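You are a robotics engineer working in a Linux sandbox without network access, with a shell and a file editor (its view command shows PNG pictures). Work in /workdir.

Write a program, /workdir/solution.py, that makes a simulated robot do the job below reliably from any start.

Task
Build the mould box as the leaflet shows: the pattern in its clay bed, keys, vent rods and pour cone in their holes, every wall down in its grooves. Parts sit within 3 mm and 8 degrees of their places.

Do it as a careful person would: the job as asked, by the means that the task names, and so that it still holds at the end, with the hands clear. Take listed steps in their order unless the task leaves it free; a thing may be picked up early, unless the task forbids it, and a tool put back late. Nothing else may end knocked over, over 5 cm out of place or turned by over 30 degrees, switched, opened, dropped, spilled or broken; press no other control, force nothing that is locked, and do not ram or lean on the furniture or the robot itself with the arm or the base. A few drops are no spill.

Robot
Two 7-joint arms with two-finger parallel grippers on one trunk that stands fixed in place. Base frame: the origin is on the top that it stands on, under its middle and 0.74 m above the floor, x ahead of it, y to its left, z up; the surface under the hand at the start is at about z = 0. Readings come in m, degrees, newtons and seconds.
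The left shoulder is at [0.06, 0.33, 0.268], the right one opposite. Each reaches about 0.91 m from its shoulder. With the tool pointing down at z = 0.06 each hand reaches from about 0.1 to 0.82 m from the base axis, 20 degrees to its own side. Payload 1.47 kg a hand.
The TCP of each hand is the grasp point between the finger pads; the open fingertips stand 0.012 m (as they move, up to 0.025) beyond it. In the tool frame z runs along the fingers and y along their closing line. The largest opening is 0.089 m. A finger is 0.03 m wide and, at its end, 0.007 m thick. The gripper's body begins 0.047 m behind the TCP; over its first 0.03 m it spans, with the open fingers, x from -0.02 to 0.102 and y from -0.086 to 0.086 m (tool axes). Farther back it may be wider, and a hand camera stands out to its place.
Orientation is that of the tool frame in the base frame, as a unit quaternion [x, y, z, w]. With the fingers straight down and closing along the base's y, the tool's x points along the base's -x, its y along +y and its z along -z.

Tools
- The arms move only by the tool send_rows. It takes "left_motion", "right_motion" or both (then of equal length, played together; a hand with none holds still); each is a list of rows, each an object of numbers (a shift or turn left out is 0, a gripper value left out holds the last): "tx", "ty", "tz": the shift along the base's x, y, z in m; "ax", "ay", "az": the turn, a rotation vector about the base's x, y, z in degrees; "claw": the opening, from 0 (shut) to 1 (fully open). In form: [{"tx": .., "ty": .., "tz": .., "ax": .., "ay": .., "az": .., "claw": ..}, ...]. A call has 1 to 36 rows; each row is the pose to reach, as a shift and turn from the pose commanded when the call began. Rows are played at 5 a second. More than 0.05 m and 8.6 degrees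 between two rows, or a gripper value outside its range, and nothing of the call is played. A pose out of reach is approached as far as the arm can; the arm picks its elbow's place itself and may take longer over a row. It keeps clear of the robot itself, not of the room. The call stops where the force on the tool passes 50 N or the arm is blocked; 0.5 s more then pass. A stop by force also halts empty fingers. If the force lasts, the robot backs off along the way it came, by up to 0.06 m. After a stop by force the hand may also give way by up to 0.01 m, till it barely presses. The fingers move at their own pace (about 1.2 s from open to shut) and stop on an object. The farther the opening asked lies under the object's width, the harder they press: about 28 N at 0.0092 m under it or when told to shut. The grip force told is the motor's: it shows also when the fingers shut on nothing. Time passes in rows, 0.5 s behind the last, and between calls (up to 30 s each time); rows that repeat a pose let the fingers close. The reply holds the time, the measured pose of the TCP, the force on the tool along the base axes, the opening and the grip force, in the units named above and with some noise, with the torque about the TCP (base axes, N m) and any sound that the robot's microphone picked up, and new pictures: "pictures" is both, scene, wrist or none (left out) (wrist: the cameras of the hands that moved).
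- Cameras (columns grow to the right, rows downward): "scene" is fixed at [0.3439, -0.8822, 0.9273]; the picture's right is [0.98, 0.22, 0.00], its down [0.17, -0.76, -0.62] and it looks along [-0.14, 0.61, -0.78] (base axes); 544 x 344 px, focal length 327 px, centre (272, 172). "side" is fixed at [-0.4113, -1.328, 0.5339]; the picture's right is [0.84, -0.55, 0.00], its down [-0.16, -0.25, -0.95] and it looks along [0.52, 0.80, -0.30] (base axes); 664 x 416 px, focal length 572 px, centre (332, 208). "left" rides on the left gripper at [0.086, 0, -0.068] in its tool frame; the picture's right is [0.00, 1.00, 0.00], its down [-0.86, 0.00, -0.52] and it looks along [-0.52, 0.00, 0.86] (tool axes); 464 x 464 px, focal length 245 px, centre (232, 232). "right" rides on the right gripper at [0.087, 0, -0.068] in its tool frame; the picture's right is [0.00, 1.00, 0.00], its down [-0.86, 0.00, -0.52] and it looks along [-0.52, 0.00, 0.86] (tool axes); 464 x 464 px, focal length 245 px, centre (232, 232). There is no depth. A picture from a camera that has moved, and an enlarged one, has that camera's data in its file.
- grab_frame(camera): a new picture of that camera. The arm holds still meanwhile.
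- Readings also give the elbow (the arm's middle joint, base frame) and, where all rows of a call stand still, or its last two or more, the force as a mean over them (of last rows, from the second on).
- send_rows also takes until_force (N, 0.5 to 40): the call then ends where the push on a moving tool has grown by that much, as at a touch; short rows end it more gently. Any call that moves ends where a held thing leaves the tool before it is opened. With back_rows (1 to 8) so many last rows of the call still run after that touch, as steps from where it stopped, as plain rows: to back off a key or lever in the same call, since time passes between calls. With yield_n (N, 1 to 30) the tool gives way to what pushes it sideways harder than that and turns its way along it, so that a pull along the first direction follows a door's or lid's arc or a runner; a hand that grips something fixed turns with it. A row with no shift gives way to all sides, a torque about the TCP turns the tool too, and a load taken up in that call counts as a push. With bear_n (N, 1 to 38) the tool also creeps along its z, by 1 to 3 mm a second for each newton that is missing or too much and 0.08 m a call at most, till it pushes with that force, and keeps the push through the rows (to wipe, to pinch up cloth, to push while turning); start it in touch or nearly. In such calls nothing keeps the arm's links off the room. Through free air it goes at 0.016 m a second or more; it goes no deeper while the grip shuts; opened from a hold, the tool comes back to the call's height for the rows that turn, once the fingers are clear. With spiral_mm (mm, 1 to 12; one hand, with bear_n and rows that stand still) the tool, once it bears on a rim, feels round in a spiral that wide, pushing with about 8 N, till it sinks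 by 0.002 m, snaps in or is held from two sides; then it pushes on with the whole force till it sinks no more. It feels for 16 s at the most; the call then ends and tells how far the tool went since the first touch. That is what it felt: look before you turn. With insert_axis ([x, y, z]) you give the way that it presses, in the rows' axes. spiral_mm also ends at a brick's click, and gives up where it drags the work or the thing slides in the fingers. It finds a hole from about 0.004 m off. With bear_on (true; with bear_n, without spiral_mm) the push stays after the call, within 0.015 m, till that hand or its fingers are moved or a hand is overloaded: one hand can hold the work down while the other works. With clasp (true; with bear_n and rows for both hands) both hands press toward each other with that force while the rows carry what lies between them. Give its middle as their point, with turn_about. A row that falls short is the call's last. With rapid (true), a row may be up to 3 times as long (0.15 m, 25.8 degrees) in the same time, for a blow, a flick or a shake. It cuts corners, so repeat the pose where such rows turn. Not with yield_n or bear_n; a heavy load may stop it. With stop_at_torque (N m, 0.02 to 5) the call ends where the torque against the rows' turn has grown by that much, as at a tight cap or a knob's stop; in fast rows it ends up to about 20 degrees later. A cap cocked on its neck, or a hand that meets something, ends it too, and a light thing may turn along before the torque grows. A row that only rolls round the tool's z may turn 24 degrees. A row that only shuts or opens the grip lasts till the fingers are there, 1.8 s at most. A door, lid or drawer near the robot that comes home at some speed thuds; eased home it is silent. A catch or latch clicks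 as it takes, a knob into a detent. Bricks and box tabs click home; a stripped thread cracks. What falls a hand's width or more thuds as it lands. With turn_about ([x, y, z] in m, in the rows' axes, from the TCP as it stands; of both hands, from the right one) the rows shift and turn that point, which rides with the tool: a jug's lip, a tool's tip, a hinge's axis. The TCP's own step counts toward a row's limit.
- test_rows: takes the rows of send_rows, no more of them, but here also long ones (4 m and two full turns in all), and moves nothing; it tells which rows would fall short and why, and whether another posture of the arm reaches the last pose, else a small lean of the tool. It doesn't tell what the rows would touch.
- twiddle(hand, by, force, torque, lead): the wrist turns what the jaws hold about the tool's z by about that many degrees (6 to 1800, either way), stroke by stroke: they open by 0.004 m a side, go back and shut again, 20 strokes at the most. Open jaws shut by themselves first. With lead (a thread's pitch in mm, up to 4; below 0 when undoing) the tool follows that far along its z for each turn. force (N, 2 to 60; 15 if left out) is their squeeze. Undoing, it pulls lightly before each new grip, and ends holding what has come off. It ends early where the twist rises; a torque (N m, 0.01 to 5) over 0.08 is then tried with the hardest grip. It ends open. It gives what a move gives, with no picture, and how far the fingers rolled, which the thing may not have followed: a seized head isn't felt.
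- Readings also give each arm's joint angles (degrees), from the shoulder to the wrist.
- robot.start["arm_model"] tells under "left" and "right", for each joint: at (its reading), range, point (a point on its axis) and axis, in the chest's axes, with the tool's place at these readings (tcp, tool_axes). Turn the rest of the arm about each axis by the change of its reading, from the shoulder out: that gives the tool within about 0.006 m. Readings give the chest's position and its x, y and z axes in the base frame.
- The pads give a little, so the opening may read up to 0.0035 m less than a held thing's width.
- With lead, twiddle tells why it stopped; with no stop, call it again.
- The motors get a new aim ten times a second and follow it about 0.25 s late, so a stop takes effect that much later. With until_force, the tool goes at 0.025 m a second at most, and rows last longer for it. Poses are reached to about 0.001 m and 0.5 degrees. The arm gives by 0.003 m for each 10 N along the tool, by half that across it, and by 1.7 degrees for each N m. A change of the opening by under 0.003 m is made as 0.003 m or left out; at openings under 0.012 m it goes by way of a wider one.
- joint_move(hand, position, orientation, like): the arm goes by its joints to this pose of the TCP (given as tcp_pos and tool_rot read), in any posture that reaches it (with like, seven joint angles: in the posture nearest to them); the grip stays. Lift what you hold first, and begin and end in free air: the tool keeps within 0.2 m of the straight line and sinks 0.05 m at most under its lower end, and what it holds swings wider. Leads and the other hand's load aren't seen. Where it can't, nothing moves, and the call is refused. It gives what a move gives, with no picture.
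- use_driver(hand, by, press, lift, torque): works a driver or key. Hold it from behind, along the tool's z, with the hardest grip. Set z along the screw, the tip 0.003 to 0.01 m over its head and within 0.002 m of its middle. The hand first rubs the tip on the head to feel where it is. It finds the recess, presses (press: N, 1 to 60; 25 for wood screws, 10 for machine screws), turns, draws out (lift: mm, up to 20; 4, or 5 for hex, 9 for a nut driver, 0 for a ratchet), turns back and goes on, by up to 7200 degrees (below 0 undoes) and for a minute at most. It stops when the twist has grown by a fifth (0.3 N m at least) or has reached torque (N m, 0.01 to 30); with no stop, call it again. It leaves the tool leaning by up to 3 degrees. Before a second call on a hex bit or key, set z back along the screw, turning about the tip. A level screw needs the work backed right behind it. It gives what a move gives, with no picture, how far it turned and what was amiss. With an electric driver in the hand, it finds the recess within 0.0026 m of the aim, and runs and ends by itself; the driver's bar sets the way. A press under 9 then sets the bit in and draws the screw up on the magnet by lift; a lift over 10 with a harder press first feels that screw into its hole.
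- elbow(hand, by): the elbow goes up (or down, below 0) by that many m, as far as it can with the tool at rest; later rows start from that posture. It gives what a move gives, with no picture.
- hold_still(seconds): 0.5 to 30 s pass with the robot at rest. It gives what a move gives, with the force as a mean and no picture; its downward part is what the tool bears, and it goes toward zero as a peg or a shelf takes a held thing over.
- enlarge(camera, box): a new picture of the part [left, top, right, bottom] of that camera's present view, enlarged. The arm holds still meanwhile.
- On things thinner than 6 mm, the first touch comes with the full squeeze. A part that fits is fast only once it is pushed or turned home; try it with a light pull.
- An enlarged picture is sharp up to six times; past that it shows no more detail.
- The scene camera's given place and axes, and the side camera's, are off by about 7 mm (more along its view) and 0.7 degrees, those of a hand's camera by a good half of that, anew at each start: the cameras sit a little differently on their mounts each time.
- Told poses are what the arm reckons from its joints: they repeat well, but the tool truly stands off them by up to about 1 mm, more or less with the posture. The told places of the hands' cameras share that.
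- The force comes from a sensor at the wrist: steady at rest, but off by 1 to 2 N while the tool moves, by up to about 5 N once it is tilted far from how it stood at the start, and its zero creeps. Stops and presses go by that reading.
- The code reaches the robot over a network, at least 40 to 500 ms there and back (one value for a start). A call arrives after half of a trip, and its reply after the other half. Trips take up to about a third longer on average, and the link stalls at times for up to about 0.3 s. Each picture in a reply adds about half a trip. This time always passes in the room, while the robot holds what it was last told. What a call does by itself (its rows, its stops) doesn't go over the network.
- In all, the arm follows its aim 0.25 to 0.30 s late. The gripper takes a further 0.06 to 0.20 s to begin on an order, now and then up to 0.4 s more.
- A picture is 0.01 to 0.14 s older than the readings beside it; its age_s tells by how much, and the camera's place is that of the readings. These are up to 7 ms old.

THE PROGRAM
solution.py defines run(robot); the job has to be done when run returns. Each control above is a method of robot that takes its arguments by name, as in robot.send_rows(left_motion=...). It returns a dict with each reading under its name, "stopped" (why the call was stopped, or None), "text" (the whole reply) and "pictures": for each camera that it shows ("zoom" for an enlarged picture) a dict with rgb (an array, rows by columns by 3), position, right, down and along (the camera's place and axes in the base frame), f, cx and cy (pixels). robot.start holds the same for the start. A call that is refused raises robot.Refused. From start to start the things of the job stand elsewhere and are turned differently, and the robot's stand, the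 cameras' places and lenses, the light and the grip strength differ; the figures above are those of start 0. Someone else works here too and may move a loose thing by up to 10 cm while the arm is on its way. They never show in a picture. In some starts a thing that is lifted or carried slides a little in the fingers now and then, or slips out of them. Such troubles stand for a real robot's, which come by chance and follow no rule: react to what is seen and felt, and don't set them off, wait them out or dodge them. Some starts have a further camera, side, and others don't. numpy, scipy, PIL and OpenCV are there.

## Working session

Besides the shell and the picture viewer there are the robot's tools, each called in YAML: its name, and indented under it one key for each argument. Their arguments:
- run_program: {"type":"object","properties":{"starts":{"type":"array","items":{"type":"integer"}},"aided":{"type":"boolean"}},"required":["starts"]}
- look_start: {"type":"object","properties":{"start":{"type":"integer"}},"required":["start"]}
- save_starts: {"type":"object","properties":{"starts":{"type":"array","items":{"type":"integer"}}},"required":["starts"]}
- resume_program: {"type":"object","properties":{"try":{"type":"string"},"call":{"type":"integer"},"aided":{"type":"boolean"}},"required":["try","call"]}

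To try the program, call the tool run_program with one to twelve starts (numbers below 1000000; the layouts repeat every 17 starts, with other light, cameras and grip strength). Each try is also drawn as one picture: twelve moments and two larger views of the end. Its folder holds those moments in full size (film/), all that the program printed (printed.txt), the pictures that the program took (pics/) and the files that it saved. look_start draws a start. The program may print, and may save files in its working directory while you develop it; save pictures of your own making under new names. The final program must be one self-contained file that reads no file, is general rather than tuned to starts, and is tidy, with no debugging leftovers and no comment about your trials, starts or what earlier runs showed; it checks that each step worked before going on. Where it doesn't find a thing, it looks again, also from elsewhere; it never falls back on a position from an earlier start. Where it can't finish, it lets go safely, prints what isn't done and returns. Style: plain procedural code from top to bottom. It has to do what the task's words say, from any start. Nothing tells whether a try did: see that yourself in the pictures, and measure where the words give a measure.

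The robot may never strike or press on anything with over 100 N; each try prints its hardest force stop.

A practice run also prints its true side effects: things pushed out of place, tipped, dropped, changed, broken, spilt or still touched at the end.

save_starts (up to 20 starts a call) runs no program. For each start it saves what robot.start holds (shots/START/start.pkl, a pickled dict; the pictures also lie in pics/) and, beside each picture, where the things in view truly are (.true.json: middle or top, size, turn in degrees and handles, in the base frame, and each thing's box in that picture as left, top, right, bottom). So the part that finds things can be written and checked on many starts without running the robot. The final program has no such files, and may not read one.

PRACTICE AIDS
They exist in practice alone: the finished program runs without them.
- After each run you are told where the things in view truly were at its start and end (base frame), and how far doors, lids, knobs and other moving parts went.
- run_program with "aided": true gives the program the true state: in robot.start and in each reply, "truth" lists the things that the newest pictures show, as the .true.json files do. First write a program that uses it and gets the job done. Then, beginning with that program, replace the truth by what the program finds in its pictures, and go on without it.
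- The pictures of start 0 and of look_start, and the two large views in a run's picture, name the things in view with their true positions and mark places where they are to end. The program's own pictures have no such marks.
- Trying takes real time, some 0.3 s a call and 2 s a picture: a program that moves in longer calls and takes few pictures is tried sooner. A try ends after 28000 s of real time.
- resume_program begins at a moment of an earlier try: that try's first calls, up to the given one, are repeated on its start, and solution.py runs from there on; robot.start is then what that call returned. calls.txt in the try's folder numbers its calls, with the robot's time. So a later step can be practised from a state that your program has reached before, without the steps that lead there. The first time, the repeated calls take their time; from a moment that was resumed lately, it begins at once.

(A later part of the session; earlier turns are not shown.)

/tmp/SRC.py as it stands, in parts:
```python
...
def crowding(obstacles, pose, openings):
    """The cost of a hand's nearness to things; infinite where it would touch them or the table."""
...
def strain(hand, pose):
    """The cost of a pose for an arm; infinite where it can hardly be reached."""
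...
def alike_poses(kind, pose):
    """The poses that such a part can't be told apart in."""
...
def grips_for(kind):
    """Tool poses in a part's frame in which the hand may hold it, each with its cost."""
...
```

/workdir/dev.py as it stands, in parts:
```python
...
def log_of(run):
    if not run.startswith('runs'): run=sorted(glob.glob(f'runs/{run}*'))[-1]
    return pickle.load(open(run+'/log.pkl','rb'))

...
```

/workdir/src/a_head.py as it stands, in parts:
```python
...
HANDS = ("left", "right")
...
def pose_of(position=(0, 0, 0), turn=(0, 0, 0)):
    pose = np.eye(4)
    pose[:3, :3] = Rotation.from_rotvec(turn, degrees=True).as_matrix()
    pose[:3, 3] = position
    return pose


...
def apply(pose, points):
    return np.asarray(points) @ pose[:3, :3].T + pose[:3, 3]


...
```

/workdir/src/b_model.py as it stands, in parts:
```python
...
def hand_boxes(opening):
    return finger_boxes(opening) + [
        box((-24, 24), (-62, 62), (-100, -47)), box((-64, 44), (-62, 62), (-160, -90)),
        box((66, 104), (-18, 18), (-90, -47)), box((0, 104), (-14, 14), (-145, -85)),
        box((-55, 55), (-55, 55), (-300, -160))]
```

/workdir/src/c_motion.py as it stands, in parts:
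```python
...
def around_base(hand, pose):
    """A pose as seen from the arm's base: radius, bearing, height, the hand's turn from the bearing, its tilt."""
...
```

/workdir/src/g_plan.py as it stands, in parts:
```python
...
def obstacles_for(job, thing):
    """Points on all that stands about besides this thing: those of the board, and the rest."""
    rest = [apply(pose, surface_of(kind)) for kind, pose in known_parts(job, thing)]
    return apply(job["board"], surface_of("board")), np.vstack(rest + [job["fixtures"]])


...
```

```bash
cd /workdir && grep -v "wall {" runs/013_start7/dev.txt | cut -c1-200 | head -190
```

```text
[45 t54] locate {'scores': [0.84, 0.99, 0.03, 0.03, 0.03, 0.03]}
[54 t69] calibrated {'hand': 'right', 'score': 0.997, 'views': 3, 'mount': [2.0, -0.6, 2.9, -0.4, -0.4, -0.2]}
[64 t90] calibrated {'hand': 'left', 'score': 0.9951, 'views': 3, 'mount': [1.6, 0.3, -2.0, 0.1, 0.4, -0.5]}
[64 t90] stations {}
[64 t90] board [-0.1, -0.0, 0.0] [0.0, 0.0, -0.1] q 0.99
[64 t90] survey 16 filled 0 cpu 25
[68 t122] plan pattern right cost 5.2 [0.32, 1.79, 0.04, 103.78, -0.0] -> [0.36, 32.77, 0.07, -43.29, -0.0]  play 12 cpu 25
[70 t126] check [0.2, -0.5, 0.0] [-0.0, -0.0, -0.1] q 0.96 true-est [-0.2, 0.2, -0.0] tilt 90
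[73 t133] gripped 0.04 28.4 [0.0, -0.5, 0.2] [0.1, -0.1, 0.1]
[77 t140] held [-0.0, 0.0, -0.1] [0.0, -0.1, -0.0] q 0.72 true-est [0.1, -0.8, 0.1] tilt 90
[77 t140] board [-0.2, 0.2, 0.0] [0.0, 0.0, -0.0] q 1.00
[79 t143] put pattern short -0.0 [0.5, -0.2, 8.1] [-0.0, -0.2, -0.2] [-0.1, 0.0, -0.4] 
[82 t147] inspect pattern True [0.1, -0.0, 0.0] [-0.0, -0.1, -0.0] q 0.97 true-est [0.6, 0.1, -0.5] tilt 90
[83 t147] test {'hand': 'right', 'end': [0.1608, 57.878, 0.0265, 2.122, 0.0], 'rows': 19, 'why': '(row 17: joint 2, 4 at its end (1 is at the shoulder); short by 0.008 '}
[85 t147] plan key right cost 4.3 [0.16, 57.86, 0.04, 2.14, -20.0] -> [0.3, 34.51, 0.08, -0.05, -20.0]  play 12 cpu 27
[87 t153] check [-0.5, 0.2, 0.0] [0.0, 0.0, 0.0] q 0.98 true-est [0.0, -0.4, 0.5] tilt 0
[90 t158] gripped 0.0148 27.9 [-0.7, -0.3, -0.4] [-0.1, 0.0, -0.0]
[94 t163] held [-0.2, -0.1, -0.5] [-0.1, 0.1, -0.0] q 0.95 true-est [1.1, -0.4, 1.0] tilt 0
[94 t163] board [0.1, -0.1, 0.0] [0.0, 0.0, 0.1] q 0.93
[96 t166] put key short -0.4 [-0.4, 0.0, -0.1] [-0.1, -0.2, -0.1] [-0.7, 0.4, 0.0] 
[99 t170] inspect key True [-0.8, 0.3, -0.7] [-0.0, 0.0, -0.0] q 1.00 true-est [1.3, -0.2, 1.2] tilt 0
[101 t170] plan key right cost 3.8 [0.13, 28.05, 0.04, 1.95, -20.0] -> [0.35, 24.69, 0.08, 54.83, -20.0]  play 12 cpu 28
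[103 t173] check [0.1, 0.4, 0.0] [0.0, 0.0, 0.0] q 0.99 true-est [0.9, 0.2, 0.5] tilt 0
[106 t179] gripped 0.0148 27.8 [-0.6, 0.2, 0.4] [0.1, 0.2, 0.3]
[110 t184] held [-0.2, -0.1, -0.3] [-0.1, 0.1, -0.0] q 0.98 true-est [0.8, 0.8, 0.9] tilt 1
[110 t184] board [-0.5, 0.2, 0.0] [0.0, 0.0, -0.2] q 0.92
[112 t189] put key short -0.6 [0.4, -0.5, -0.6] [0.1, 0.0, -0.0] [0.1, -0.3, 0.1] 
[115 t192] inspect key True [-0.1, -0.1, -0.7] [-0.0, -0.0, 0.0] q 1.00 true-est [0.3, 0.6, 1.2] tilt 0
[117 t192] plan key right cost 0.9 [0.42, 0.54, 0.04, -30.54, -0.0] -> [0.35, 42.89, 0.08, 36.43, -0.0]  play 12 cpu 29
[119 t198] check [0.1, -0.6, 0.0] [0.0, 0.0, 0.0] q 0.98 true-est [0.1, -0.4, 0.5] tilt 0
[122 t203] gripped 0.0148 28.0 [0.4, 0.0, -0.3] [0.1, 0.1, 0.2]
[126 t210] held [-0.0, -0.2, -0.2] [-0.0, 0.1, 0.0] q 0.75 true-est [0.4, 0.1, 0.7] tilt 0
[126 t210] board [0.5, -0.5, 0.0] [0.0, 0.0, 0.1] q 0.94
[128 t214] put key short -0.3 [0.1, 0.4, -0.3] [0.2, 0.1, -0.3] [-0.2, -0.1, 1.3] 
[131 t217] inspect key True [-0.9, 0.0, -2.2] [-0.0, -0.1, 0.0] q 1.00 true-est [1.3, 0.6, 2.7] tilt 0
[133 t217] plan key right cost 1.8 [0.38, -14.53, 0.04, -0.47, 0.0] -> [0.41, 34.03, 0.08, 45.39, -0.0]  play 12 cpu 29
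[135 t222] check [0.3, -0.2, 0.0] [0.0, 0.0, 0.0] q 0.99 true-est [-0.0, -0.4, 0.5] tilt 0
[138 t228] gripped 0.0148 28.2 [0.1, 0.1, 0.0] [0.2, -0.1, 0.1]
[142 t234] held [-0.2, -0.2, 0.3] [-0.0, 0.1, 0.0] q 0.85 true-est [0.3, 0.1, 0.3] tilt 0
[142 t234] board [-0.4, 0.0, 0.0] [0.0, 0.0, 0.0] q 0.75
[144 t238] put key short 0.0 [0.7, 0.3, 0.0] [0.1, 0.2, -0.0] [-0.4, -0.2, 1.0] 
[147 t241] inspect key True [-0.2, 0.1, -1.6] [-0.0, -0.0, 0.0] q 0.77 true-est [0.6, 0.3, 2.1] tilt 0
[149 t241] plan rod right cost 1.4 [0.24, 4.92, 0.07, -4.92, 0.0] -> [0.4, 24.49, 0.1, 24.97, 0.0]  play 12 cpu 30
[151 t246] check [-0.7, 0.2, 0.0] [0.0, 0.0, 0.0] q 0.83 true-est [0.4, -0.5, -0.0] tilt 0
[154 t253] gripped 0.0059 26.3 [0.8, -0.1, -0.2] [-0.2, -0.2, 0.2]
[158 t258] held [0.0, -0.0, -0.2] [-0.1, -0.0, 0.0] q 0.66 true-est [0.2, -0.3, -0.2] tilt 0
[158 t258] board [0.1, 0.1, 0.0] [0.0, 0.0, 0.0] q 0.99
[160 t262] put rod short -0.1 [0.3, 0.0, -0.1] [0.0, -0.1, -0.2] [0.0, 0.2, 0.6] 
[163 t265] inspect rod True [-0.2, 0.0, -0.8] [-0.0, -0.1, 0.0] q 0.97 true-est [0.6, 0.6, 0.8] tilt 0
[165 t265] plan rod right cost 1.6 [0.24, -5.99, 0.07, 5.99, 0.0] -> [0.42, 28.55, 0.1, 80.94, 0.0]  play 12 cpu 31
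[167 t269] check [-1.0, 0.4, 0.0] [0.0, 0.0, 0.0] q 0.82 true-est [0.5, -0.6, -0.0] tilt 0
[170 t275] gripped 0.0059 26.6 [-0.1, 0.0, -0.1] [-0.0, 0.0, 0.0]
[174 t282] held [0.1, 0.0, -0.2] [-0.0, -0.1, 0.0] q 0.70 true-est [0.2, 0.4, 0.3] tilt 0
[174 t282] board [-0.0, -0.4, 0.0] [0.0, 0.0, -0.0] q 0.95
[176 t286] put rod short -0.3 [0.6, -0.0, -0.3] [0.1, 0.1, 0.1] [0.0, -0.1, 0.9] 
[179 t289] inspect rod True [-0.4, -0.0, -0.5] [0.0, -0.1, 0.0] q 1.00 true-est [0.4, 0.7, 0.5] tilt 0
[181 t289] plan cone right cost 0.0 [0.26, -46.97, 0.06, 1.97, 0.0] -> [0.3, 43.86, 0.1, 5.61, 0.0]  play 12 cpu 31
[183 t296] check [-0.1, 0.6, 0.0] [0.0, 0.0, 0.0] q 0.98 true-est [0.3, -1.1, 0.0] tilt 0
[186 t302] gripped 0.0285 28.4 [-0.1, 0.1, -0.3] [0.1, 0.1, -0.0]
[190 t308] held [0.3, -0.2, -0.4] [-0.1, -0.1, 0.0] q 0.55 true-est [1.4, 0.3, 0.4] tilt 0
[190 t308] board [0.5, 0.3, 0.0] [0.0, 0.0, -0.0] q 0.97
[192 t312] put cone short -0.6 [0.5, 0.6, -0.6] [0.0, 0.0, 0.1] [-0.3, 0.0, 1.0] 
[195 t316] inspect cone True [-0.3, 0.1, -0.4] [-0.0, -0.1, -0.0] q 0.81 true-est [0.5, 0.6, 0.4] tilt 0
[197 t316] plan post right cost 0.2 [0.49, 46.34, 0.08, -2.79, 0.0] -> [0.24, 40.23, 0.09, -50.79, 0.0]  play 12 cpu 31
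[199 t319] check [-0.1, -0.5, 0.0] [0.0, 0.0, -1.6] q 0.93 true-est [1.1, 0.3, 0.0] tilt 0
[199 t319] notches {'values': [0.05000000074505806, 0.029999999329447746, 0.8600000143051147, 2.4700000286102295]}
[201 t319] plan post right cost 0.2 [0.49, 46.31, 0.08, -4.38, 0.0] -> [0.47, 30.77, 0.09, -41.33, 0.0]  play 12 cpu 32
[203 t321] check [-0.2, -0.2, 0.0] [0.0, 0.0, -0.1] q 0.93 true-est [1.3, 0.5, 0.0] tilt 0
[203 t321] notches {'values': [0.8100000023841858, 2.509999990463257, 0.05999999865889549, 0.029999999329447746]}
[206 t328] gripped 0.0259 28.1 [0.4, -0.8, 0.0] [0.3, -0.1, 0.1]
[210 t332] held [-0.0, 0.2, 0.1] [0.2, -0.3, 0.0] q 0.82 true-est [0.8, -0.2, -0.3] tilt 0
[210 t332] board [-0.4, 0.4, 0.0] [0.0, 0.0, 0.1] q 0.88
[212 t336] put post short 11.2 [0.2, -0.4, 11.2] [0.0, 0.0, -0.2] [-0.2, 0.0, -0.3] 
   !! 213 stopped in row 10 (right hand): it sank and bears again, or is held from two sides; the commanded pose is now the measured one [] [0.4566, -0.0925, 0.0922]
[213 t345] spiral post short -0.0 [-3.0, -1.2, -0.0] [0.5, -1.9, -0.5] [0.2, 0.3, 0.5] t: 344.6
[216 t348] inspect post True [-0.1, -0.4, -1.0] [0.0, -0.0, -0.0] q 0.89 true-est [0.3, -0.4, 0.6] tilt 0
[216 t348] notches {'values': [1.4900000095367432, 2.5299999713897705, 0.05999999865889549, 0.05999999865889549]}
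[218 t348] plan post right cost 0.3 [0.61, 48.35, 0.08, -12.03, 0.0] -> [0.24, 40.33, 0.09, -50.83, -0.0]  play 12 cpu 32
[220 t351] check [0.2, 0.1, 0.0] [0.0, 0.0, -1.3] q 0.95 true-est [0.6, -0.6, -0.0] tilt 0
[220 t351] notches {'values': [2.059999942779541, 2.0999999046325684, 0.03999999910593033, 0.05000000074505806]}
[223 t358] gripped 0.0259 28.0 [0.3, -0.2, -0.6] [0.2, 0.2, 0.2]
[227 t363] held [-0.6, 0.2, 0.3] [-0.2, -0.3, 0.0] q 0.76 true-est [0.5, -0.6, -0.4] tilt 0
[227 t363] board [0.2, -0.8, 0.0] [0.0, 0.0, -0.6] q 0.85
[229 t368] put post short 0.0 [0.2, 0.4, 0.0] [-0.2, -0.3, -0.0] [-0.6, -0.5, 1.1] 
[232 t370] inspect post True [0.2, 0.2, -1.2] [-0.1, 0.1, 0.0] q 0.79 true-est [0.4, 0.1, 0.8] tilt 0
[232 t370] notches {'values': [2.559999942779541, 2.559999942779541, 0.07999999821186066, 0.07000000029802322]}
[234 t370] plan post right cost 4.5 [0.4, 84.14, 0.08, 22.88, 0.0] -> [0.34, 53.44, 0.09, -64.51, 0.0]  play 12 cpu 33
[236 t376] check [0.7, 0.5, 0.0] [0.0, 0.0, -1.4] q 0.93 true-est [0.6, -0.3, 0.0] tilt 0
[236 t376] notches {'values': [2.430000066757202, 0.05000000074505806, 0.029999999329447746, 0.8999999761581421]}
[238 t376] plan post right cost 4.4 [0.4, 84.06, 0.08, 21.59, 0.0] -> [0.34, 53.44, 0.09, 25.49, 0.0]  play 12 cpu 33
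[240 t378] check [-0.1, -0.5, 0.0] [0.0, 0.0, 0.0] q 0.93 true-est [0.6, 0.3, -0.0] tilt 0
[240 t378] notches {'values': [0.8700000047683716, 2.2300000190734863, 0.03999999910593033, 0.019999999552965164]}
[243 t384] gripped 0.0259 27.7 [0.3, -0.3, -0.1] [-0.1, 0.1, 0.0]
[247 t389] held [-0.4, 0.2, 0.3] [-0.3, -0.1, 0.0] q 0.81 true-est [0.0, 0.2, -0.5] tilt 1
[247 t389] board [0.4, 0.6, 0.0] [0.0, 0.0, 0.7] q 0.97
[249 t393] put post short -0.0 [0.3, 0.2, -0.0] [0.3, 0.1, -0.3] [-0.3, -0.3, 0.9] 
[252 t396] inspect post True [-0.1, 0.1, -1.4] [-0.0, -0.1, -0.0] q 0.90 true-est [0.6, 1.0, 1.0] tilt 0
[252 t396] notches {'values': [1.6299999952316284, 2.2899999618530273, 0.03999999910593033, 0.05999999865889549]}
[255 t402] plan post left cost 1.7 [0.47, -3.18, 0.08, -28.06, 0.0] -> [0.66, -55.16, 0.09, 44.79, -0.0]  play 12 cpu 34
[257 t406] check [0.2, 0.8, 0.0] [0.0, 0.0, 0.8] q 0.89 true-est [0.6, -1.0, 0.0] tilt 0
[257 t406] notches {'values': [0.03999999910593033, 0.7200000286102295, 2.2300000190734863, 0.05000000074505806]}
[259 t406] plan post left cost 1.3 [0.47, -3.07, 0.08, -27.36, 0.0] -> [0.66, -55.16, 0.09, -45.21, -0.0]  play 12 cpu 34
[261 t408] check [0.0, -0.2, 0.0] [0.0, 0.0, 0.2] q 0.82 true-est [0.6, -0.8, 0.0] tilt 0
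[261 t408] notches {'values': [0.699999988079071, 2.390000104904175, 0.05000000074505806, 0.09000000357627869]}
[264 t414] gripped 0.0259 27.5 [-0.1, -0.1, -0.3] [-0.1, -0.1, 0.3]
[268 t422] held [-0.2, 0.0, -1.1] [-0.1, -0.0, 0.0] q 0.78 true-est [-0.0, -0.5, 0.7] tilt 0
[268 t422] board [-0.3, -0.2, 0.0] [0.0, 0.0, 0.1] q 0.96
[270 t426] put post short 9.8 [0.6, -0.2, 9.8] [0.1, -0.0, -0.1] [-0.4, 0.5, -0.8] 
   !! 271 stopped in row 10 (left hand): it sank and bears again, or is held from two sides; the commanded pose is now the measured one [] [0.4383, -0.2133, 0.0912]
[271 t438] spiral post short -1.9 [0.6, 0.1, -1.9] [-0.3, 0.1, 0.4] [0.2, 0.2, 0.4] t: 438.0
[274 t442] inspect post True [0.0, -0.1, -0.9] [0.0, 0.0, 0.0] q 0.91 true-est [0.2, -0.6, 0.5] tilt 0
[274 t442] notches {'values': [2.3299999237060547, 1.649999976158142, 0.07999999821186066, 0.10000000149011612]}
[276 t442] plan short wall left cost 0.8 [0.26, -44.09, 0.08, -44.3, 0.0] -> [0.62, -51.12, 0.1, -49.2, -0.0]  play 12 cpu 35
[278 t446] check [0.5, 1.0, 0.0] [0.0, 0.0, 0.2] q 0.99 true-est [0.7, -0.1, 0.0] tilt 0
[281 t453] gripped 0.0059 27.1 [0.2, 0.1, 0.0] [0.0, -0.2, -0.1]
[285 t458] held [-0.0, 0.1, -0.4] [-0.0, -0.2, -0.0] q 0.77 true-est [-0.0, -0.4, 0.6] tilt 0
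[285 t458] board [0.4, 0.1, 0.0] [0.0, 0.0, -0.1] q 0.90
[287 t466] put short wall short -0.6 [0.9, -0.7, -0.6] [0.0, 0.0, 0.1] [0.3, 0.1, 0.6] 
[290 t469] inspect short wall True [0.2, 0.0, -0.9] [-0.0, 0.1, 0.2] q 1.00 true-est [-0.5, -0.8, 0.9] tilt 0
[292 t469] plan short wall left cost 4.5 [0.22, -46.47, 0.08, -41.83, -0.0] -> [0.46, -64.88, 0.1, -35.52, -0.0]  play 12 cpu 35
[294 t474] check [0.6, 1.1, 0.0] [0.0, 0.0, 0.1] q 1.00 true-est [0.7, -0.2, 0.0] tilt 0
[297 t480] gripped 0.0059 26.9 [0.4, -0.1, -0.1] [0.2, 0.0, 0.2]
[301 t485] held [-0.1, 0.1, -0.5] [-0.0, -0.3, 0.1] q 0.76 true-est [-0.3, -0.5, 0.3] tilt 0
[301 t485] board [0.4, 0.4, 0.0] [0.0, 0.0, -0.2] q 0.89
[303 t494] put short wall short -0.8 [-0.2, -0.0, -0.8] [-0.2, 0.0, 0.3] [0.2, 0.5, -0.1] 
[306 t497] inspect short wall True [-0.2, 0.0, -0.6] [-0.0, -0.1, -0.1] q 0.99 true-est [0.4, -0.6, 0.6] tilt 0
[308 t497] plan long wall left cost 0.6 [0.32, -34.29, 0.08, -54.15, 0.0] -> [0.5, -53.08, 0.1, 42.48, 0.0]  play 12 cpu 36
[310 t501] check [0.5, 0.9, -0.0] [0.0, 0.0, 0.3] q 0.99 true-est [-38.1, -1.5, 0.0] tilt 0
[313 t507] gripped 0.0059 27.3 [-0.6, -0.0, -0.3] [-0.1, 0.2, 0.1]
[317 t512] held [0.4, 0.2, -0.4] [-0.0, -0.3, 0.1] q 0.94 true-est [-76.3, 222.0, -127.0] tilt 0
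[317 t512] board [-0.6, -0.1, 0.0] [0.0, 0.0, 0.1] q 0.95
[319 t521] put long wall short -0.3 [0.5, -0.7, -0.3] [-0.2, -0.1, 0.2] [0.1, 0.1, 0.6] 
[322 t524] inspect long wall True [-0.1, -0.2, -0.3] [0.1, -0.0, 0.2] q 0.80 true-est [-74.8, 222.2, -17.7] tilt 0
[324 t524] plan long wall left cost 1.7 [0.29, -38.68, 0.08, -49.72, 0.0] -> [0.59, -61.98, 0.1, 51.43, -0.0]  play 12 cpu 37
[326 t529] check [0.3, 1.0, 0.0] [0.0, 0.0, 0.4] q 1.00 true-est [-0.0, -0.5, 0.0] tilt 0
[329 t535] gripped 0.0059 27.4 [0.5, -0.1, -0.6] [-0.2, 0.3, -0.0]
[333 t540] held [0.3, -0.1, -0.6] [0.0, -0.3, 0.1] q 0.94 true-est [0.4, -0.5, 1.0] tilt 0
[333 t540] board [0.4, -0.1, 0.0] [0.0, 0.0, -0.0] q 0.96
[335 t549] put long wall short -0.8 [0.3, -0.9, -0.8] [0.2, -0.2, -0.0] [0.4, 0.2, 0.3] 
[338 t552] inspect long wall True [-0.2, -0.0, -0.9] [0.0, -0.1, 0.0] q 0.65 true-est [0.6, 0.0, 0.9] tilt 0
[347 t567] board [0.5, -0.3, 0.0] [0.0, 0.0, 0.3] q 0.60
[347 t567] inspect pattern True [-0.6, 0.3, 0.3] [-0.0, -0.1, 0.0] q 0.93 true-est [0.1, 0.2, -0.8] tilt 90
[347 t567] inspect key True [-0.4, 0.7, 2.0] [-0.0, -0.0, 0.0] q 0.92 true-est [-0.4, -0.1, -1.5] tilt 0
[347 t567] inspect key True [-0.7, 0.5, 2.2] [-0.0, 0.0, 0.0] q 0.95 true-est [0.1, 0.3, -1.7] tilt 0
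[347 t567] inspect key True [-0.9, 0.4, -0.4] [-0.0, -0.0, -0.0] q 0.91 true-est [-0.8, 0.4, 0.9] tilt 0
[347 t567] inspect key False [-1.3, 0.4, 2.2] [-0.0, 0.0, 0.0] q 0.97 true-est [0.2, -0.2, -1.7] tilt 0
[347 t567] inspect rod False [-1.3, 0.6, 14.0] [-0.1, 0.1, -0.0] q 0.81 true-est [0.2, -1.2, -14.0] tilt 0
[347 t567] inspect rod False [-1.2, 0.2, 15.2] [-0.0, -0.1, -0.0] q 0.92 true-est [-0.3, -0.2, -15.2] tilt 0
[347 t567] inspect cone False [0.6, 0.1, 3.9] [0.1, -0.2, 0.0] q 0.84 true-est [-1.2, 1.1, -3.9] tilt 0
[347 t567] inspect post True [-0.1, 0.6, -0.7] [-0.2, -0.0, 0.0] q 0.85 true-est [-0.9, 0.7, 0.3] tilt 0
[347 t567] inspect post True [-0.4, -0.1, -1.8] [0.1, -0.3, 0.0] q 0.93 true-est [-0.3, -0.6, 1.4] tilt 0
[347 t567] inspect post True [-0.2, 0.1, -1.2] [-0.0, -0.1, -0.0] q 0.92 true-est [0.2, -0.9, 0.8] tilt 0
[347 t567] inspect post True [-0.3, -0.2, -0.8] [0.0, -0.0, -0.1] q 0.92 true-est [0.1, 0.7, 0.4] tilt 0
[347 t567] inspect short wall True [-0.3, -0.2, 0.2] [-0.2, -0.2, -0.2] q 0.96 true-est [0.2, 0.6, -0.2] tilt 0
[347 t567] inspect short wall True [-0.4, 0.1, -0.6] [-0.0, -0.2, 0.0] q 0.98 true-est [-0.4, -0.8, 0.6] tilt 0
[347 t567] inspect long wall True [0.2, 0.3, -0.2] [-0.1, -0.1, -0.3] q 0.98 true-est [-0.7, 0.1, 0.2] tilt 0
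[347 t567] inspect long wall True [-0.2, -0.1, 0.4] [0.0, 0.0, 0.0] q 0.98 true-est [-22.4, -121.5, -0.4] tilt 0
[347 t567] final {}
[347 t567] trouble {'text': 'check: a key does not sit right'}
[394 t628] locate {'scores': [0.81, 0.01, 0.07, 0.06]}
[413 t663] stations {}
[413 t663] board [0.1, 0.2, 0.0] [0.0, 0.0, -0.1] q 0.61
[413 t663] inspect pattern True [0.4, 0.2, 0.2] [-0.0, -0.0, 0.2] q 0.96 true-est [0.4, 0.2, -0.8] tilt 90
[413 t663] inspect key True [0.5, 0.2, 0.9] [-0.0, 0.0, -0.0] q 0.97 true-est [0.2, -0.3, -0.4] tilt 0
[413 t663] inspect key True [-0.1, 0.2, 1.4] [-0.0, 0.0, 0.0] q 0.97 true-est [0.4, -0.0, -0.9] tilt 0
[413 t663] inspect key True [-0.3, 0.8, 0.3] [-0.0, 0.1, -0.0] q 0.95 true-est [0.1, -0.0, 0.2] tilt 0
[413 t663] inspect key True [-0.4, 0.3, 1.4] [-0.0, -0.0, -0.0] q 0.99 true-est [0.4, -0.2, -0.9] tilt 0
[413 t663] inspect rod False [0.0, 0.5, 14.4] [-0.1, -0.2, -0.0] q 0.87 true-est [0.4, -0.9, -14.4] tilt 0
[413 t663] inspect rod False [-0.1, 0.4, 13.3] [0.0, -0.1, -0.0] q 0.88 true-est [-0.2, -0.1, -13.3] tilt 0
[413 t663] inspect cone True [0.9, 0.0, 0.9] [-0.0, 0.2, 0.0] q 0.82 true-est [-0.6, 0.2, -0.9] tilt 0
[413 t663] inspect post True [0.3, 0.0, -0.7] [0.1, 0.4, 0.2] q 0.94 true-est [-0.1, 0.3, 0.3] tilt 0
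[413 t663] inspect post True [0.4, -0.0, -1.2] [0.0, 0.2, 0.0] q 0.93 true-est [0.5, -0.5, 0.8] tilt 0
[413 t663] inspect post True [0.2, 0.0, -1.0] [0.0, 0.2, 0.0] q 0.94 true-est [0.6, -0.3, 0.6] tilt 0
[413 t663] inspect post True [-0.1, -0.6, -1.1] [0.2, 0.1, -0.1] q 0.87 true-est [0.4, 0.1, 0.7] tilt 0
[413 t663] inspect short wall True [0.2, -0.2, -0.6] [0.0, -0.2, -0.3] q 0.96 true-est [0.8, -0.5, 0.6] tilt 0
[413 t663] inspect short wall True [0.2, 0.0, -0.5] [-0.1, 0.2, 0.2] q 0.98 true-est [0.1, -0.5, 0.5] tilt 0
[413 t663] inspect long wall True [0.1, 0.0, -0.1] [0.0, 0.0, -0.0] q 0.98 true-est [1.1, -0.1, 0.1] tilt 0
[413 t663] inspect long wall True [-0.1, -0.2, -0.2] [0.0, -0.1, 0.3] q 0.99 true-est [-21.7, -121.7, 0.2] tilt 0
[413 t663] survey 2 filled 14 cpu 59
   odd rod [0.421, -0.165, 0.082] axis [0.0, 0.0, 1.0] true-est [0.3, -0.9, -14.4] tilt 0
   odd rod [0.427, -0.13, 0.081] axis [0.0, 0.0, 1.0] true-est [-0.2, -0.1, -13.3] tilt 0
[427 t698] study rod ['rod [0.42, -0.165, 0.068] axis [0.0, 0.0, 1.0] true-est [0.5, -0.8, -0.3] tilt 0']
[428 t698] test {'hand': 'right', 'end': [0.4335, 23.6117, 0.2, 114.9739, 0.0], 'rows': 31, 'why': '(row 25: joint 7 at its end (1 is at the shoulder); short by 0.001 m a'}
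[429 t698] test {'hand': 'right', 'end': [0.4335, 23.6117, 0.28, 114.9739, 0.0], 'rows': 30, 'why': '(row 25: joint 7 at its end (1 is at the shoulder); short by 0.0 m and'}
[437 t710] study rod ['rod [0.427, -0.13, 0.07] axis [0.0, 0.0, 1.0] true-est [-0.3, -0.2, -1.8] tilt 0']
[439 t710] plan rod right cost 3.8 [0.4, 24.57, 0.1, -24.57, 0.0] -> [0.4, 24.5, 0.1, -35.23, -0.0]  play 12 cpu 66
[441 t719] check [0.1, 0.4, 0.0] [0.0, 0.0, 0.0] q 0.72 true-est [0.4, -1.2, -0.3] tilt 0
[444 t725] gripped 0.0059 26.8 [0.3, -0.5, -0.1] [-0.1, 0.1, 0.2]
[448 t728] held [0.0, -0.1, -0.3] [-0.0, -0.1, 0.0] q 0.72 true-est [-0.2, -0.8, -0.3] tilt 0
[448 t728] board [-0.1, -0.0, 0.0] [0.0, 0.0, -0.3] q 0.74
```

```bash
cd /workdir && F='wall {|notches|inspect .* True|gripped|stations'; echo START0; grep -Ev "$F" runs/013_start0/dev.txt | cut -c1-190 | awk '/study|odd|trouble|!!|False|locate|long wall|board .* q 0\.[0-5]|spiral/' | head -70
```

```text
START0
[45 t54] locate {'scores': [0.7, 0.61, 0.04, 0.03, 0.02, 0.02]}
   odd key [0.044, -0.414, 0.031] axis [-0.76, -0.65, 0.0] true-est [-24.0, -18.8, -16.4] tilt 0
[95 t154] study key ['key [0.02, -0.433, 0.015] axis [0.0, 0.0, 1.0] true-est [-0.1, 0.4, 0.5] tilt 0']
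[225 t352] spiral post short -0.0 [-3.5, -1.5, -0.0] [1.2, -2.6, -0.1] [2.3, -9.2, 6.7] t: 352.5
[322 t490] plan long wall right cost 2.6 [0.4, 66.92, 0.08, 0.43, 0.0] -> [0.3, 32.11, 0.1, -72.65, 0.0]  play 12 cpu 37
[333 t513] put long wall short 0.2 [0.2, 0.6, 0.2] [0.1, -0.2, -0.2] [0.2, -0.5, 0.2] 
[336 t516] inspect long wall False [0.1, 0.1, 3.8] [-0.0, 0.1, -0.0] q 0.91 true-est [-134.5, 223.2, -21.8] tilt 0
[336 t516] trouble {'text': 'long wall: the long wall does not sit right'}
[382 t561] locate {'scores': [0.81, 0.01, 0.06, 0.03]}
[402 t596] board [0.7, -0.6, 0.0] [0.0, 0.0, -0.1] q 0.58
[406 t616] plan long wall right cost 4.5 [0.4, 72.46, 0.08, -5.23, 0.0] -> [0.19, 21.05, 0.1, -61.59, -0.0]  play 12 cpu 51
   !! 413 stopped in row 7 (right hand): the held thing left the tool; the commanded pose is now the measured one ['heard: thud'] [0.236, -0.0209, 0.2194]
[413 t632] trouble {'text': 'long wall: the right arm was stopped in row 7 (right hand): the held thing left the tool; the commanded pose is now the measured one'}
[459 t678] locate {'scores': [0.87, 0.01, 0.08, 0.04]}
[479 t713] inspect rod False [-0.5, -0.4, -2.6] [-0.1, -0.2, 0.0] q 0.95 true-est [0.4, -0.9, 2.6] tilt 0
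   odd rod [0.231, -0.153, 0.065] axis [0.0, 0.0, 1.0] true-est [0.3, -0.9, 2.6] tilt 0
[493 t747] study rod ['rod [0.231, -0.153, 0.068] axis [0.0, 0.0, 1.0] true-est [0.2, -0.6, -0.2] tilt 0']
[509 t769] trouble {'text': 'long wall: the long wall is not to be seen'}
[555 t815] locate {'scores': [0.79, 0.01, 0.07, 0.03]}
[575 t850] trouble {'text': 'long wall: the long wall is not to be seen'}
[622 t907] locate {'scores': [0.86, 0.01, 0.06, 0.04]}
[642 t939] trouble {'text': 'long wall: the long wall is not to be seen'}
[689 t1000] locate {'scores': [0.85, 0.01, 0.14, 0.03]}
[709 t1034] trouble {'text': 'long wall: the long wall is not to be seen'}
[756 t1098] locate {'scores': [0.78, 0.0, 0.06, 0.02]}
[776 t1131] inspect pattern False [-0.1, -0.2, 1.6] [0.1, 0.2, 0.3] q 0.87 true-est [-0.8, 0.4, -2.0] tilt 90
[776 t1131] inspect key False [-0.7, 0.0, 0.9] [-0.0, -0.1, 0.0] q 0.95 true-est [0.1, -0.9, -0.4] tilt 0
[776 t1131] inspect key False [-0.2, 0.0, -0.7] [-0.0, -0.1, -0.0] q 0.98 true-est [-0.2, -0.6, 1.2] tilt 0
[776 t1131] inspect key False [-0.8, -0.2, 1.7] [0.0, 0.1, 0.0] q 0.92 true-est [-0.3, 0.9, -1.2] tilt 0
[776 t1131] inspect key False [-0.6, 0.5, 1.3] [-0.0, -0.1, 0.0] q 0.99 true-est [-1.1, -0.5, -0.8] tilt 0
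[776 t1131] inspect rod False [-0.4, 0.3, 5.2] [0.1, -0.0, -0.0] q 0.91 true-est [-0.3, 0.9, -5.2] tilt 0
[776 t1131] inspect rod False [-0.0, 0.7, 5.6] [-0.0, 0.1, -0.0] q 0.84 true-est [-1.7, 0.0, -5.6] tilt 0
[776 t1131] inspect cone False [-0.7, -0.3, 2.0] [0.0, 0.3, 0.0] q 0.79 true-est [0.6, -1.1, -2.0] tilt 0
[776 t1131] inspect post False [-0.1, -0.4, -0.0] [0.1, 0.4, -0.0] q 0.95 true-est [0.5, -0.8, -0.4] tilt 0
[776 t1131] inspect post False [-0.2, -0.3, 0.9] [-0.0, 0.0, 0.0] q 0.79 true-est [-1.0, 1.5, -1.3] tilt 0
[776 t1131] inspect post False [0.1, 0.8, 1.7] [-0.2, -0.0, 0.0] q 0.64 true-est [-2.7, 0.5, -2.1] tilt 0
[776 t1131] inspect post False [0.2, 0.2, -1.3] [-0.1, -0.0, -0.0] q 0.94 true-est [0.1, -0.3, 0.9] tilt 0
[776 t1131] inspect short wall False [0.4, -0.0, -0.7] [0.2, 0.0, -0.4] q 0.97 true-est [0.1, 0.4, 0.7] tilt 0
[776 t1131] inspect short wall False [-0.6, 0.0, 2.2] [-0.2, -0.0, -0.2] q 0.94 true-est [-0.7, 1.7, -2.1] tilt 0
[776 t1131] inspect long wall False [0.2, 0.1, 0.7] [-0.1, 0.1, -0.0] q 0.97 true-est [-54.5, 195.4, -42.7] tilt 116
   odd pattern [0.277, -0.216, 0.053] axis [0.75, -0.64, 0.0] true-est [-0.6, 0.6, -2.2] tilt 90
   odd key [0.33, -0.214, 0.055] axis [0.0, 0.0, 1.0] true-est [0.1, -0.9, -0.4] tilt 0
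   odd key [0.284, -0.269, 0.054] axis [0.0, 0.0, 1.0] true-est [-0.2, -0.6, 1.2] tilt 0
   odd key [0.272, -0.16, 0.056] axis [0.0, 0.0, 1.0] true-est [-0.3, 0.9, -1.2] tilt 0
   odd key [0.221, -0.221, 0.056] axis [0.0, 0.0, 1.0] true-est [-1.1, -0.5, -0.8] tilt 0
   odd rod [0.232, -0.154, 0.073] axis [0.0, 0.0, 1.0] true-est [-0.3, 0.8, -5.2] tilt 0
   odd rod [0.21, -0.181, 0.074] axis [0.0, 0.0, 1.0] true-est [-1.6, 0.0, -5.6] tilt 0
   odd cone [0.332, -0.264, 0.071] axis [0.0, 0.0, 1.0] true-est [0.7, -1.1, -2.0] tilt 0
   odd post [0.392, -0.233, 0.054] axis [0.0, 0.0, 1.0] true-est [0.8, -0.9, -0.4] tilt 0
   odd post [0.242, -0.105, 0.055] axis [0.0, 0.0, 1.0] true-est [-1.0, 1.6, -1.3] tilt 0
   odd post [0.163, -0.199, 0.056] axis [0.0, 0.0, 1.0] true-est [-2.7, 0.6, -2.1] tilt 0
   odd post [0.313, -0.328, 0.053] axis [0.0, 0.0, 1.0] true-est [0.1, -0.3, 0.9] tilt 0
   odd short wall [0.353, -0.28, 0.059] axis [0.0, 0.0, 1.0] true-est [0.1, 0.3, 0.7] tilt 0
   odd short wall [0.202, -0.152, 0.062] axis [0.0, 0.0, 1.0] true-est [-0.7, 1.8, -2.1] tilt 0
   odd long wall [0.317, -0.168, 0.061] axis [0.0, 0.0, 1.0] true-est [-54.5, 195.4, -42.7] tilt 116
[790 t1165] study pattern ['pattern [0.276, -0.215, 0.052] axis [0.76, -0.65, 0.0] true-est [-0.1, -0.0, -0.9] tilt 90']
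[790 t1165] trouble {'text': 'pattern: there is no way to grip the pattern'}
[836 t1212] locate {'scores': [0.47, 0.07, 0.15, 0.06]}
[856 t1245] board [-0.8, -0.6, 0.0] [0.0, 0.0, 1.9] q 0.38
[856 t1245] trouble {'text': 'survey: the board is not where it was'}
[903 t1295] locate {'scores': [0.4, 0.04, 0.08, 0.05]}
[923 t1330] board [0.2, -0.0, 0.0] [0.0, 0.0, 0.1] q 0.15
[923 t1330] trouble {'text': 'survey: the board is not where it was'}
[970 t1383] locate {'scores': [0.4, 0.03, 0.11, 0.05]}
[990 t1416] board [0.2, 0.2, 0.0] [0.0, 0.0, -0.0] q 0.09
[990 t1416] trouble {'text': 'survey: the board is not where it was'}
[1037 t1463] locate {'scores': [0.12, 0.06, 0.14, 0.1]}
[1037 t1463] trouble {'text': 'survey: the board is not to be seen'}
[1083 t1512] locate {'scores': [0.12, 0.04, 0.11, 0.04]}
[1083 t1512] trouble {'text': 'survey: the board is not to be seen'}
```

```bash
cd /workdir && F='wall {|notches|inspect .* True|stations'; echo START1; grep -Ev "$F" runs/013_start1/dev.txt | cut -c1-170 | sed -n 12,62p; echo START12;  grep -Ev "$F" runs/013_start12/dev.txt | cut -c1-210 | sed -n 1,32p
```

```text
START1
[78 t144] put pattern short 0.1 [0.2, -0.0, 8.8] [-0.1, 0.0, -0.0] [-0.6, -0.3, -0.1] 
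[93 t162] study key ['key [0.312, -0.393, 0.007] axis [0.93, -0.36, 0.0] true-est [1.2, -0.2, -0.4] tilt 90']
[95 t162] plan key right cost 0.9 [0.34, 21.62, 0.04, 23.38, 0.0] -> [0.42, 36.62, 0.08, -35.06, -0.0]  play 12 cpu 28
[97 t171] check [1.2, -0.3, 0.0] [0.0, 0.0, 0.0] q 0.94 true-est [0.2, 0.4, 0.5] tilt 0
[100 t177] gripped 0.0148 27.9 [-0.4, -0.0, -0.5] [0.3, -0.0, 0.0]
[104 t182] held [-0.2, 0.0, -0.3] [-0.0, 0.1, -0.0] q 0.89 true-est [0.5, 0.1, 0.5] tilt 0
[104 t182] board [-0.2, 0.5, 0.0] [0.0, 0.0, -0.1] q 0.98
[106 t187] put key short -0.2 [0.7, 0.2, -0.2] [-0.0, -0.2, 0.2] [-0.4, -0.1, 0.6] 
[111 t190] plan key right cost 3.0 [0.21, 65.68, 0.04, -5.68, 0.0] -> [0.36, 43.33, 0.08, -41.83, 0.0]  play 12 cpu 29
[113 t195] check [0.0, 0.0, 0.0] [0.0, 0.0, 0.0] q 0.00 true-est [69.0, 67.2, -6.5] tilt 90
[126 t218] study key ['key [0.216, -0.068, 0.007] axis [-0.72, -0.7, 0.0] true-est [0.9, -0.5, 0.6] tilt 90']
[139 t242] study key ['key [0.217, -0.068, 0.007] axis [-0.71, -0.71, 0.0] true-est [0.4, -0.3, 0.6] tilt 90']
[141 t242] plan key right cost 20.0 [0.3, 59.29, 0.03, -14.33, 0.0] -> [0.61, 53.71, 0.03, 11.01, 0.0] RELAY play 12 cpu 32
[143 t248] check [0.6, -0.3, 0.0] [-0.0, 0.0, -2.0] q 0.99 true-est [0.2, -0.4, 0.6] tilt 90
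[146 t254] gripped 0.0148 28.2 [-0.2, -0.2, -0.5] [0.0, -0.1, -0.1]
[150 t260] held [-0.3, -0.0, -0.1] [-0.0, -0.1, 0.0] q 0.85 true-est [-0.8, 0.8, 0.4] tilt 90
[152 t264] down {'kind': 'key', 'short': -0.0002}
[168 t290] study key ['key [0.421, 0.163, 0.007] axis [-0.42, -0.91, 0.0] true-est [0.6, 0.6, -0.4] tilt 90']
[169 t290] test {'hand': 'left', 'end': [0.3979, -25.1139, 0.0144, -89.9484, 0.0], 'rows': 35, 'why': '(row 25: joint 2, 7 at its end (1 is at the shoulder); short by 0.0
[171 t290] plan key left cost 18.9 [0.4, -25.11, 0.03, 90.05, -0.0] -> [0.38, -19.89, 0.03, -14.29, -0.0] RELAY play 12 cpu 34
[173 t295] check [0.0, -0.1, 0.0] [0.0, -0.0, -1.2] q 0.97 true-est [0.9, 0.6, -0.4] tilt 90
[176 t301] gripped 0.0148 27.4 [0.0, 0.6, -0.5] [-0.1, 0.1, 0.0]
[180 t308] held [0.0, 0.0, -0.4] [0.0, -0.0, -0.0] q 0.86 true-est [0.0, -0.1, -0.2] tilt 90
[182 t311] down {'kind': 'key', 'short': -0.0004}
[196 t329] study key ['key [0.423, 0.197, 0.007] axis [-0.83, 0.56, 0.0] true-est [0.9, 0.9, -0.4] tilt 90']
[198 t329] plan key left cost 18.6 [0.38, -20.02, 0.03, -13.96, 0.0] -> [0.38, -19.89, 0.03, -14.29, -0.0] RELAY play 12 cpu 36
[200 t337] check [0.2, 0.2, 0.0] [-0.0, 0.0, 1.1] q 0.99 true-est [0.9, 1.0, -0.4] tilt 90
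[203 t342] gripped 0.0148 27.7 [0.5, -0.0, -0.2] [0.2, -0.2, -0.0]
[207 t345] held [-0.1, 0.1, -0.0] [0.0, -0.1, -0.0] q 0.88 true-est [0.7, -0.1, -0.3] tilt 90
[209 t348] down {'kind': 'key', 'short': -0.0}
[223 t366] study key ['key [0.423, 0.198, 0.007] axis [-0.83, 0.56, 0.0] true-est [0.7, 0.4, -0.4] tilt 90']
[225 t366] plan key left cost 18.6 [0.38, -19.93, 0.03, -14.44, -0.0] -> [0.38, -19.89, 0.03, -14.29, -0.0] RELAY play 12 cpu 38
[227 t374] check [0.2, 0.6, 0.0] [0.0, 0.0, 1.4] q 0.99 true-est [0.6, 0.1, -0.4] tilt 90
[230 t380] gripped 0.0148 27.5 [-0.2, 0.2, 0.2] [0.0, -0.0, -0.1]
[234 t382] held [0.1, -0.1, -0.3] [-0.0, -0.1, -0.1] q 0.85 true-est [-0.1, 0.1, 0.0] tilt 90
[236 t386] down {'kind': 'key', 'short': -0.0004}
[250 t403] study key ['key [0.423, 0.197, 0.007] axis [-0.82, 0.57, 0.0] true-est [1.0, 0.9, -0.4] tilt 90']
[252 t403] plan key left cost 18.6 [0.38, -20.01, 0.03, -14.69, -0.0] -> [0.38, -19.89, 0.03, -14.29, -0.0] RELAY play 12 cpu 41
[254 t412] check [-0.0, 0.2, 0.0] [0.0, 0.0, 0.5] q 1.00 true-est [1.1, 0.7, -0.4] tilt 90
[257 t417] gripped 0.0148 28.2 [-0.1, 0.1, -0.1] [0.2, -0.1, 0.0]
[261 t420] held [0.1, -0.1, -0.6] [-0.0, -0.0, -0.1] q 0.83 true-est [1.1, 0.1, -0.2] tilt 90
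[263 t424] down {'kind': 'key', 'short': -0.0007}
[277 t441] study key ['key [0.423, 0.197, 0.007] axis [-0.83, 0.56, 0.0] true-est [0.4, 0.9, -0.4] tilt 90']
[279 t441] plan key left cost 18.6 [0.38, -20.04, 0.03, -14.15, 0.0] -> [0.38, -19.89, 0.03, -14.29, -0.0] RELAY play 12 cpu 44
[281 t450] check [0.4, 0.4, 0.0] [-0.0, 0.0, 1.1] q 0.99 true-est [0.2, 0.7, -0.4] tilt 90
[284 t455] gripped 0.0148 28.2 [0.1, -0.2, -0.2] [0.1, -0.0, 0.1]
[288 t458] held [-0.0, -0.1, -0.2] [-0.0, -0.1, -0.1] q 0.86 true-est [0.2, -0.3, -0.5] tilt 90
[290 t461] down {'kind': 'key', 'short': -0.0004}
[304 t479] study key ['key [0.423, 0.198, 0.007] axis [-0.83, 0.56, 0.0] true-est [0.0, 0.4, -0.4] tilt 90']
[306 t479] plan key left cost 18.6 [0.38, -19.94, 0.03, -14.39, -0.0] -> [0.38, -19.89, 0.03, -14.29, -0.0] RELAY play 12 cpu 46
[308 t487] check [0.1, 0.5, 0.0] [0.0, -0.0, 1.7] q 1.00 true-est [0.2, 0.2, -0.4] tilt 90
START12
[45 t51] locate {'scores': [0.87, 0.72, 0.05, 0.04, 0.02, 0.02]}
[54 t66] calibrated {'hand': 'right', 'score': 0.9964, 'views': 3, 'mount': [0.9, 0.6, -1.2, -0.2, 0.2, -0.1]}
[64 t86] calibrated {'hand': 'left', 'score': 0.9714, 'views': 3, 'mount': [0.4, 1.6, 0.2, 0.1, -0.2, -0.2]}
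[64 t86] board [-0.7, -0.3, 0.0] [0.0, 0.0, -0.1] q 0.92
[64 t86] survey 16 filled 0 cpu 25
[67 t115] plan pattern right cost 6.2 [0.45, -10.6, 0.04, 82.04, 0.0] -> [0.26, 60.23, 0.07, 48.98, 0.0]  play 12 cpu 25
[69 t119] check [0.3, -0.5, 0.0] [0.0, 0.0, -0.2] q 0.95 true-est [0.1, 0.5, -0.0] tilt 90
[72 t125] gripped 0.04 26.9 [0.0, 0.1, 0.2] [-0.1, 0.1, -0.2]
[76 t131] held [-0.2, -0.1, -0.3] [-0.0, -0.1, 0.1] q 0.72 true-est [0.0, 0.5, 0.1] tilt 90
[76 t131] board [-0.3, 0.0, 0.0] [0.0, 0.0, -0.0] q 1.00
[78 t134] put pattern short 0.4 [-0.4, -0.3, 8.3] [0.0, -0.1, 0.1] [0.4, 0.2, -0.6] 
[83 t137] plan key right cost 0.8 [0.45, 12.49, 0.04, 2.51, 0.0] -> [0.26, 46.38, 0.08, -27.21, 0.0]  play 12 cpu 26
[85 t142] check [-0.4, -0.7, 0.0] [0.0, 0.0, 0.0] q 1.00 true-est [0.6, -0.5, 0.5] tilt 0
[88 t147] gripped 0.0147 27.7 [0.4, 0.4, -0.6] [0.1, 0.0, -0.1]
[92 t152] held [-0.4, -0.1, -0.3] [-0.0, 0.1, -0.0] q 0.92 true-est [-0.0, 0.3, 0.2] tilt 0
[92 t152] board [-0.3, 0.1, 0.0] [0.0, 0.0, -0.0] q 0.80
[94 t156] put key short -0.5 [0.4, 0.2, -0.5] [0.1, 0.1, 0.2] [0.2, -0.6, 0.4] 
[99 t159] plan key right cost 2.9 [0.19, -60.44, 0.04, 0.44, -0.0] -> [0.2, 56.09, 0.08, -36.94, 0.0]  play 12 cpu 27
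[101 t164] check [-0.4, 0.7, 0.0] [0.0, 0.0, 0.0] q 0.97 true-est [-0.3, -0.2, 0.5] tilt 0
[102 t165] trouble {'text': 'key: the right arm fell short'}
[148 t207] locate {'scores': [0.99, 0.99, 0.03, 0.02]}
[167 t239] board [0.0, -0.1, 0.0] [0.0, 0.0, 0.0] q 0.94
[167 t239] survey 14 filled 2 cpu 47
[170 t261] plan key right cost 3.4 [0.19, -60.68, 0.04, -29.32, -0.0] -> [0.2, 55.91, 0.08, -36.74, 0.0]  play 12 cpu 48
[172 t266] check [0.4, 0.5, 0.0] [0.0, 0.0, 0.0] q 1.00 true-est [-0.3, 0.1, 0.5] tilt 0
[173 t267] trouble {'text': 'key: the right arm fell short'}
[219 t312] locate {'scores': [0.98, 0.98, 0.04, 0.02]}
[238 t345] board [-0.0, -0.6, 0.0] [0.0, 0.0, -0.1] q 0.91
[238 t345] survey 14 filled 2 cpu 69
[241 t367] plan key right cost 3.4 [0.19, -60.34, 0.04, 30.34, -0.0] -> [0.2, 55.9, 0.08, -36.72, 0.0]  play 12 cpu 69
[243 t370] check [-1.0, -0.4, 0.0] [0.0, 0.0, 0.0] q 1.00 true-est [0.2, 0.4, 0.5] tilt 0
[244 t371] trouble {'text': 'key: the right arm fell short'}
```

```bash
cd /workdir && cat > t9.py <<'E'
from dev import *
np.set_printoptions(linewidth=200,suppress=True,precision=4)
L=log_of('013_start0')
print([ '%.0e'%np.abs(l['state']['board'][:3,:3]@l['state']['board'][:3,:3].T-np.eye(3)).max() for l in L if l['tag']=='board'])
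L=log_of('013_start1')
fx=[l for l in L if l['tag']=='survey'][0]['fixtures'].astype(float)
l=[l for l in L if l['tag']=='study' and l['n']==196][0]
job=dict(l['state'],fixtures=fx,failed=[],working='left')
thing=[t for t in job['things'] if t['kind']=='key' and t['pose'][1,3]>0.1][0]
ob=obstacles_for(job,thing)
spot=pose_of((0.42,0.2,0))
for grip,c in grips_for('key'):
    t=np.degrees(np.arctan2(grip[2,0],-grip[2,2]))
    for p in alike_poses('key',thing['pose']):
        T=p@grip
        s=[strain(job,h,T) for h in HANDS]
        if min(s)<np.inf:
            low=apply(T,np.array(hand_boxes(.027)))[...,2].min(1); low2=apply(spot@grip,np.array(hand_boxes(.015)))[...,2].min(1)
            print(round(t),'pick tilt',around_base('left',T)[4].round(),np.round(s,1),crowding(ob,T,[.027]),(low*1000).round(),'put',(low2*1000).round())
E
python3 t9.py
```

```text
['3e-16', '1e-15', '3e-15', '1e-14', '3e-14', '9e-14', '3e-13', '8e-13', '2e-12', '7e-12', '2e-11', '7e-11', '2e-10', '6e-10', '2e-09', '5e-09', '5e-08', '4e-07', '1e-06', '1e-05', '1e-04', '9e-04', '8e-03', '7e-02', '2e-01', '5e-01']Traceback (most recent call last):
  File "/workdir/t9.py", line 5, in <module>
    L=log_of('013_start1')
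  File "/workdir/dev.py", line 65, in log_of
    return pickle.load(open(run+'/log.pkl','rb'))
                       ~~~~^^^^^^^^^^^^^^^^^^^^^
FileNotFoundError: [Errno 2] No such file or directory: 'runs/013_start12/log.pkl'
```

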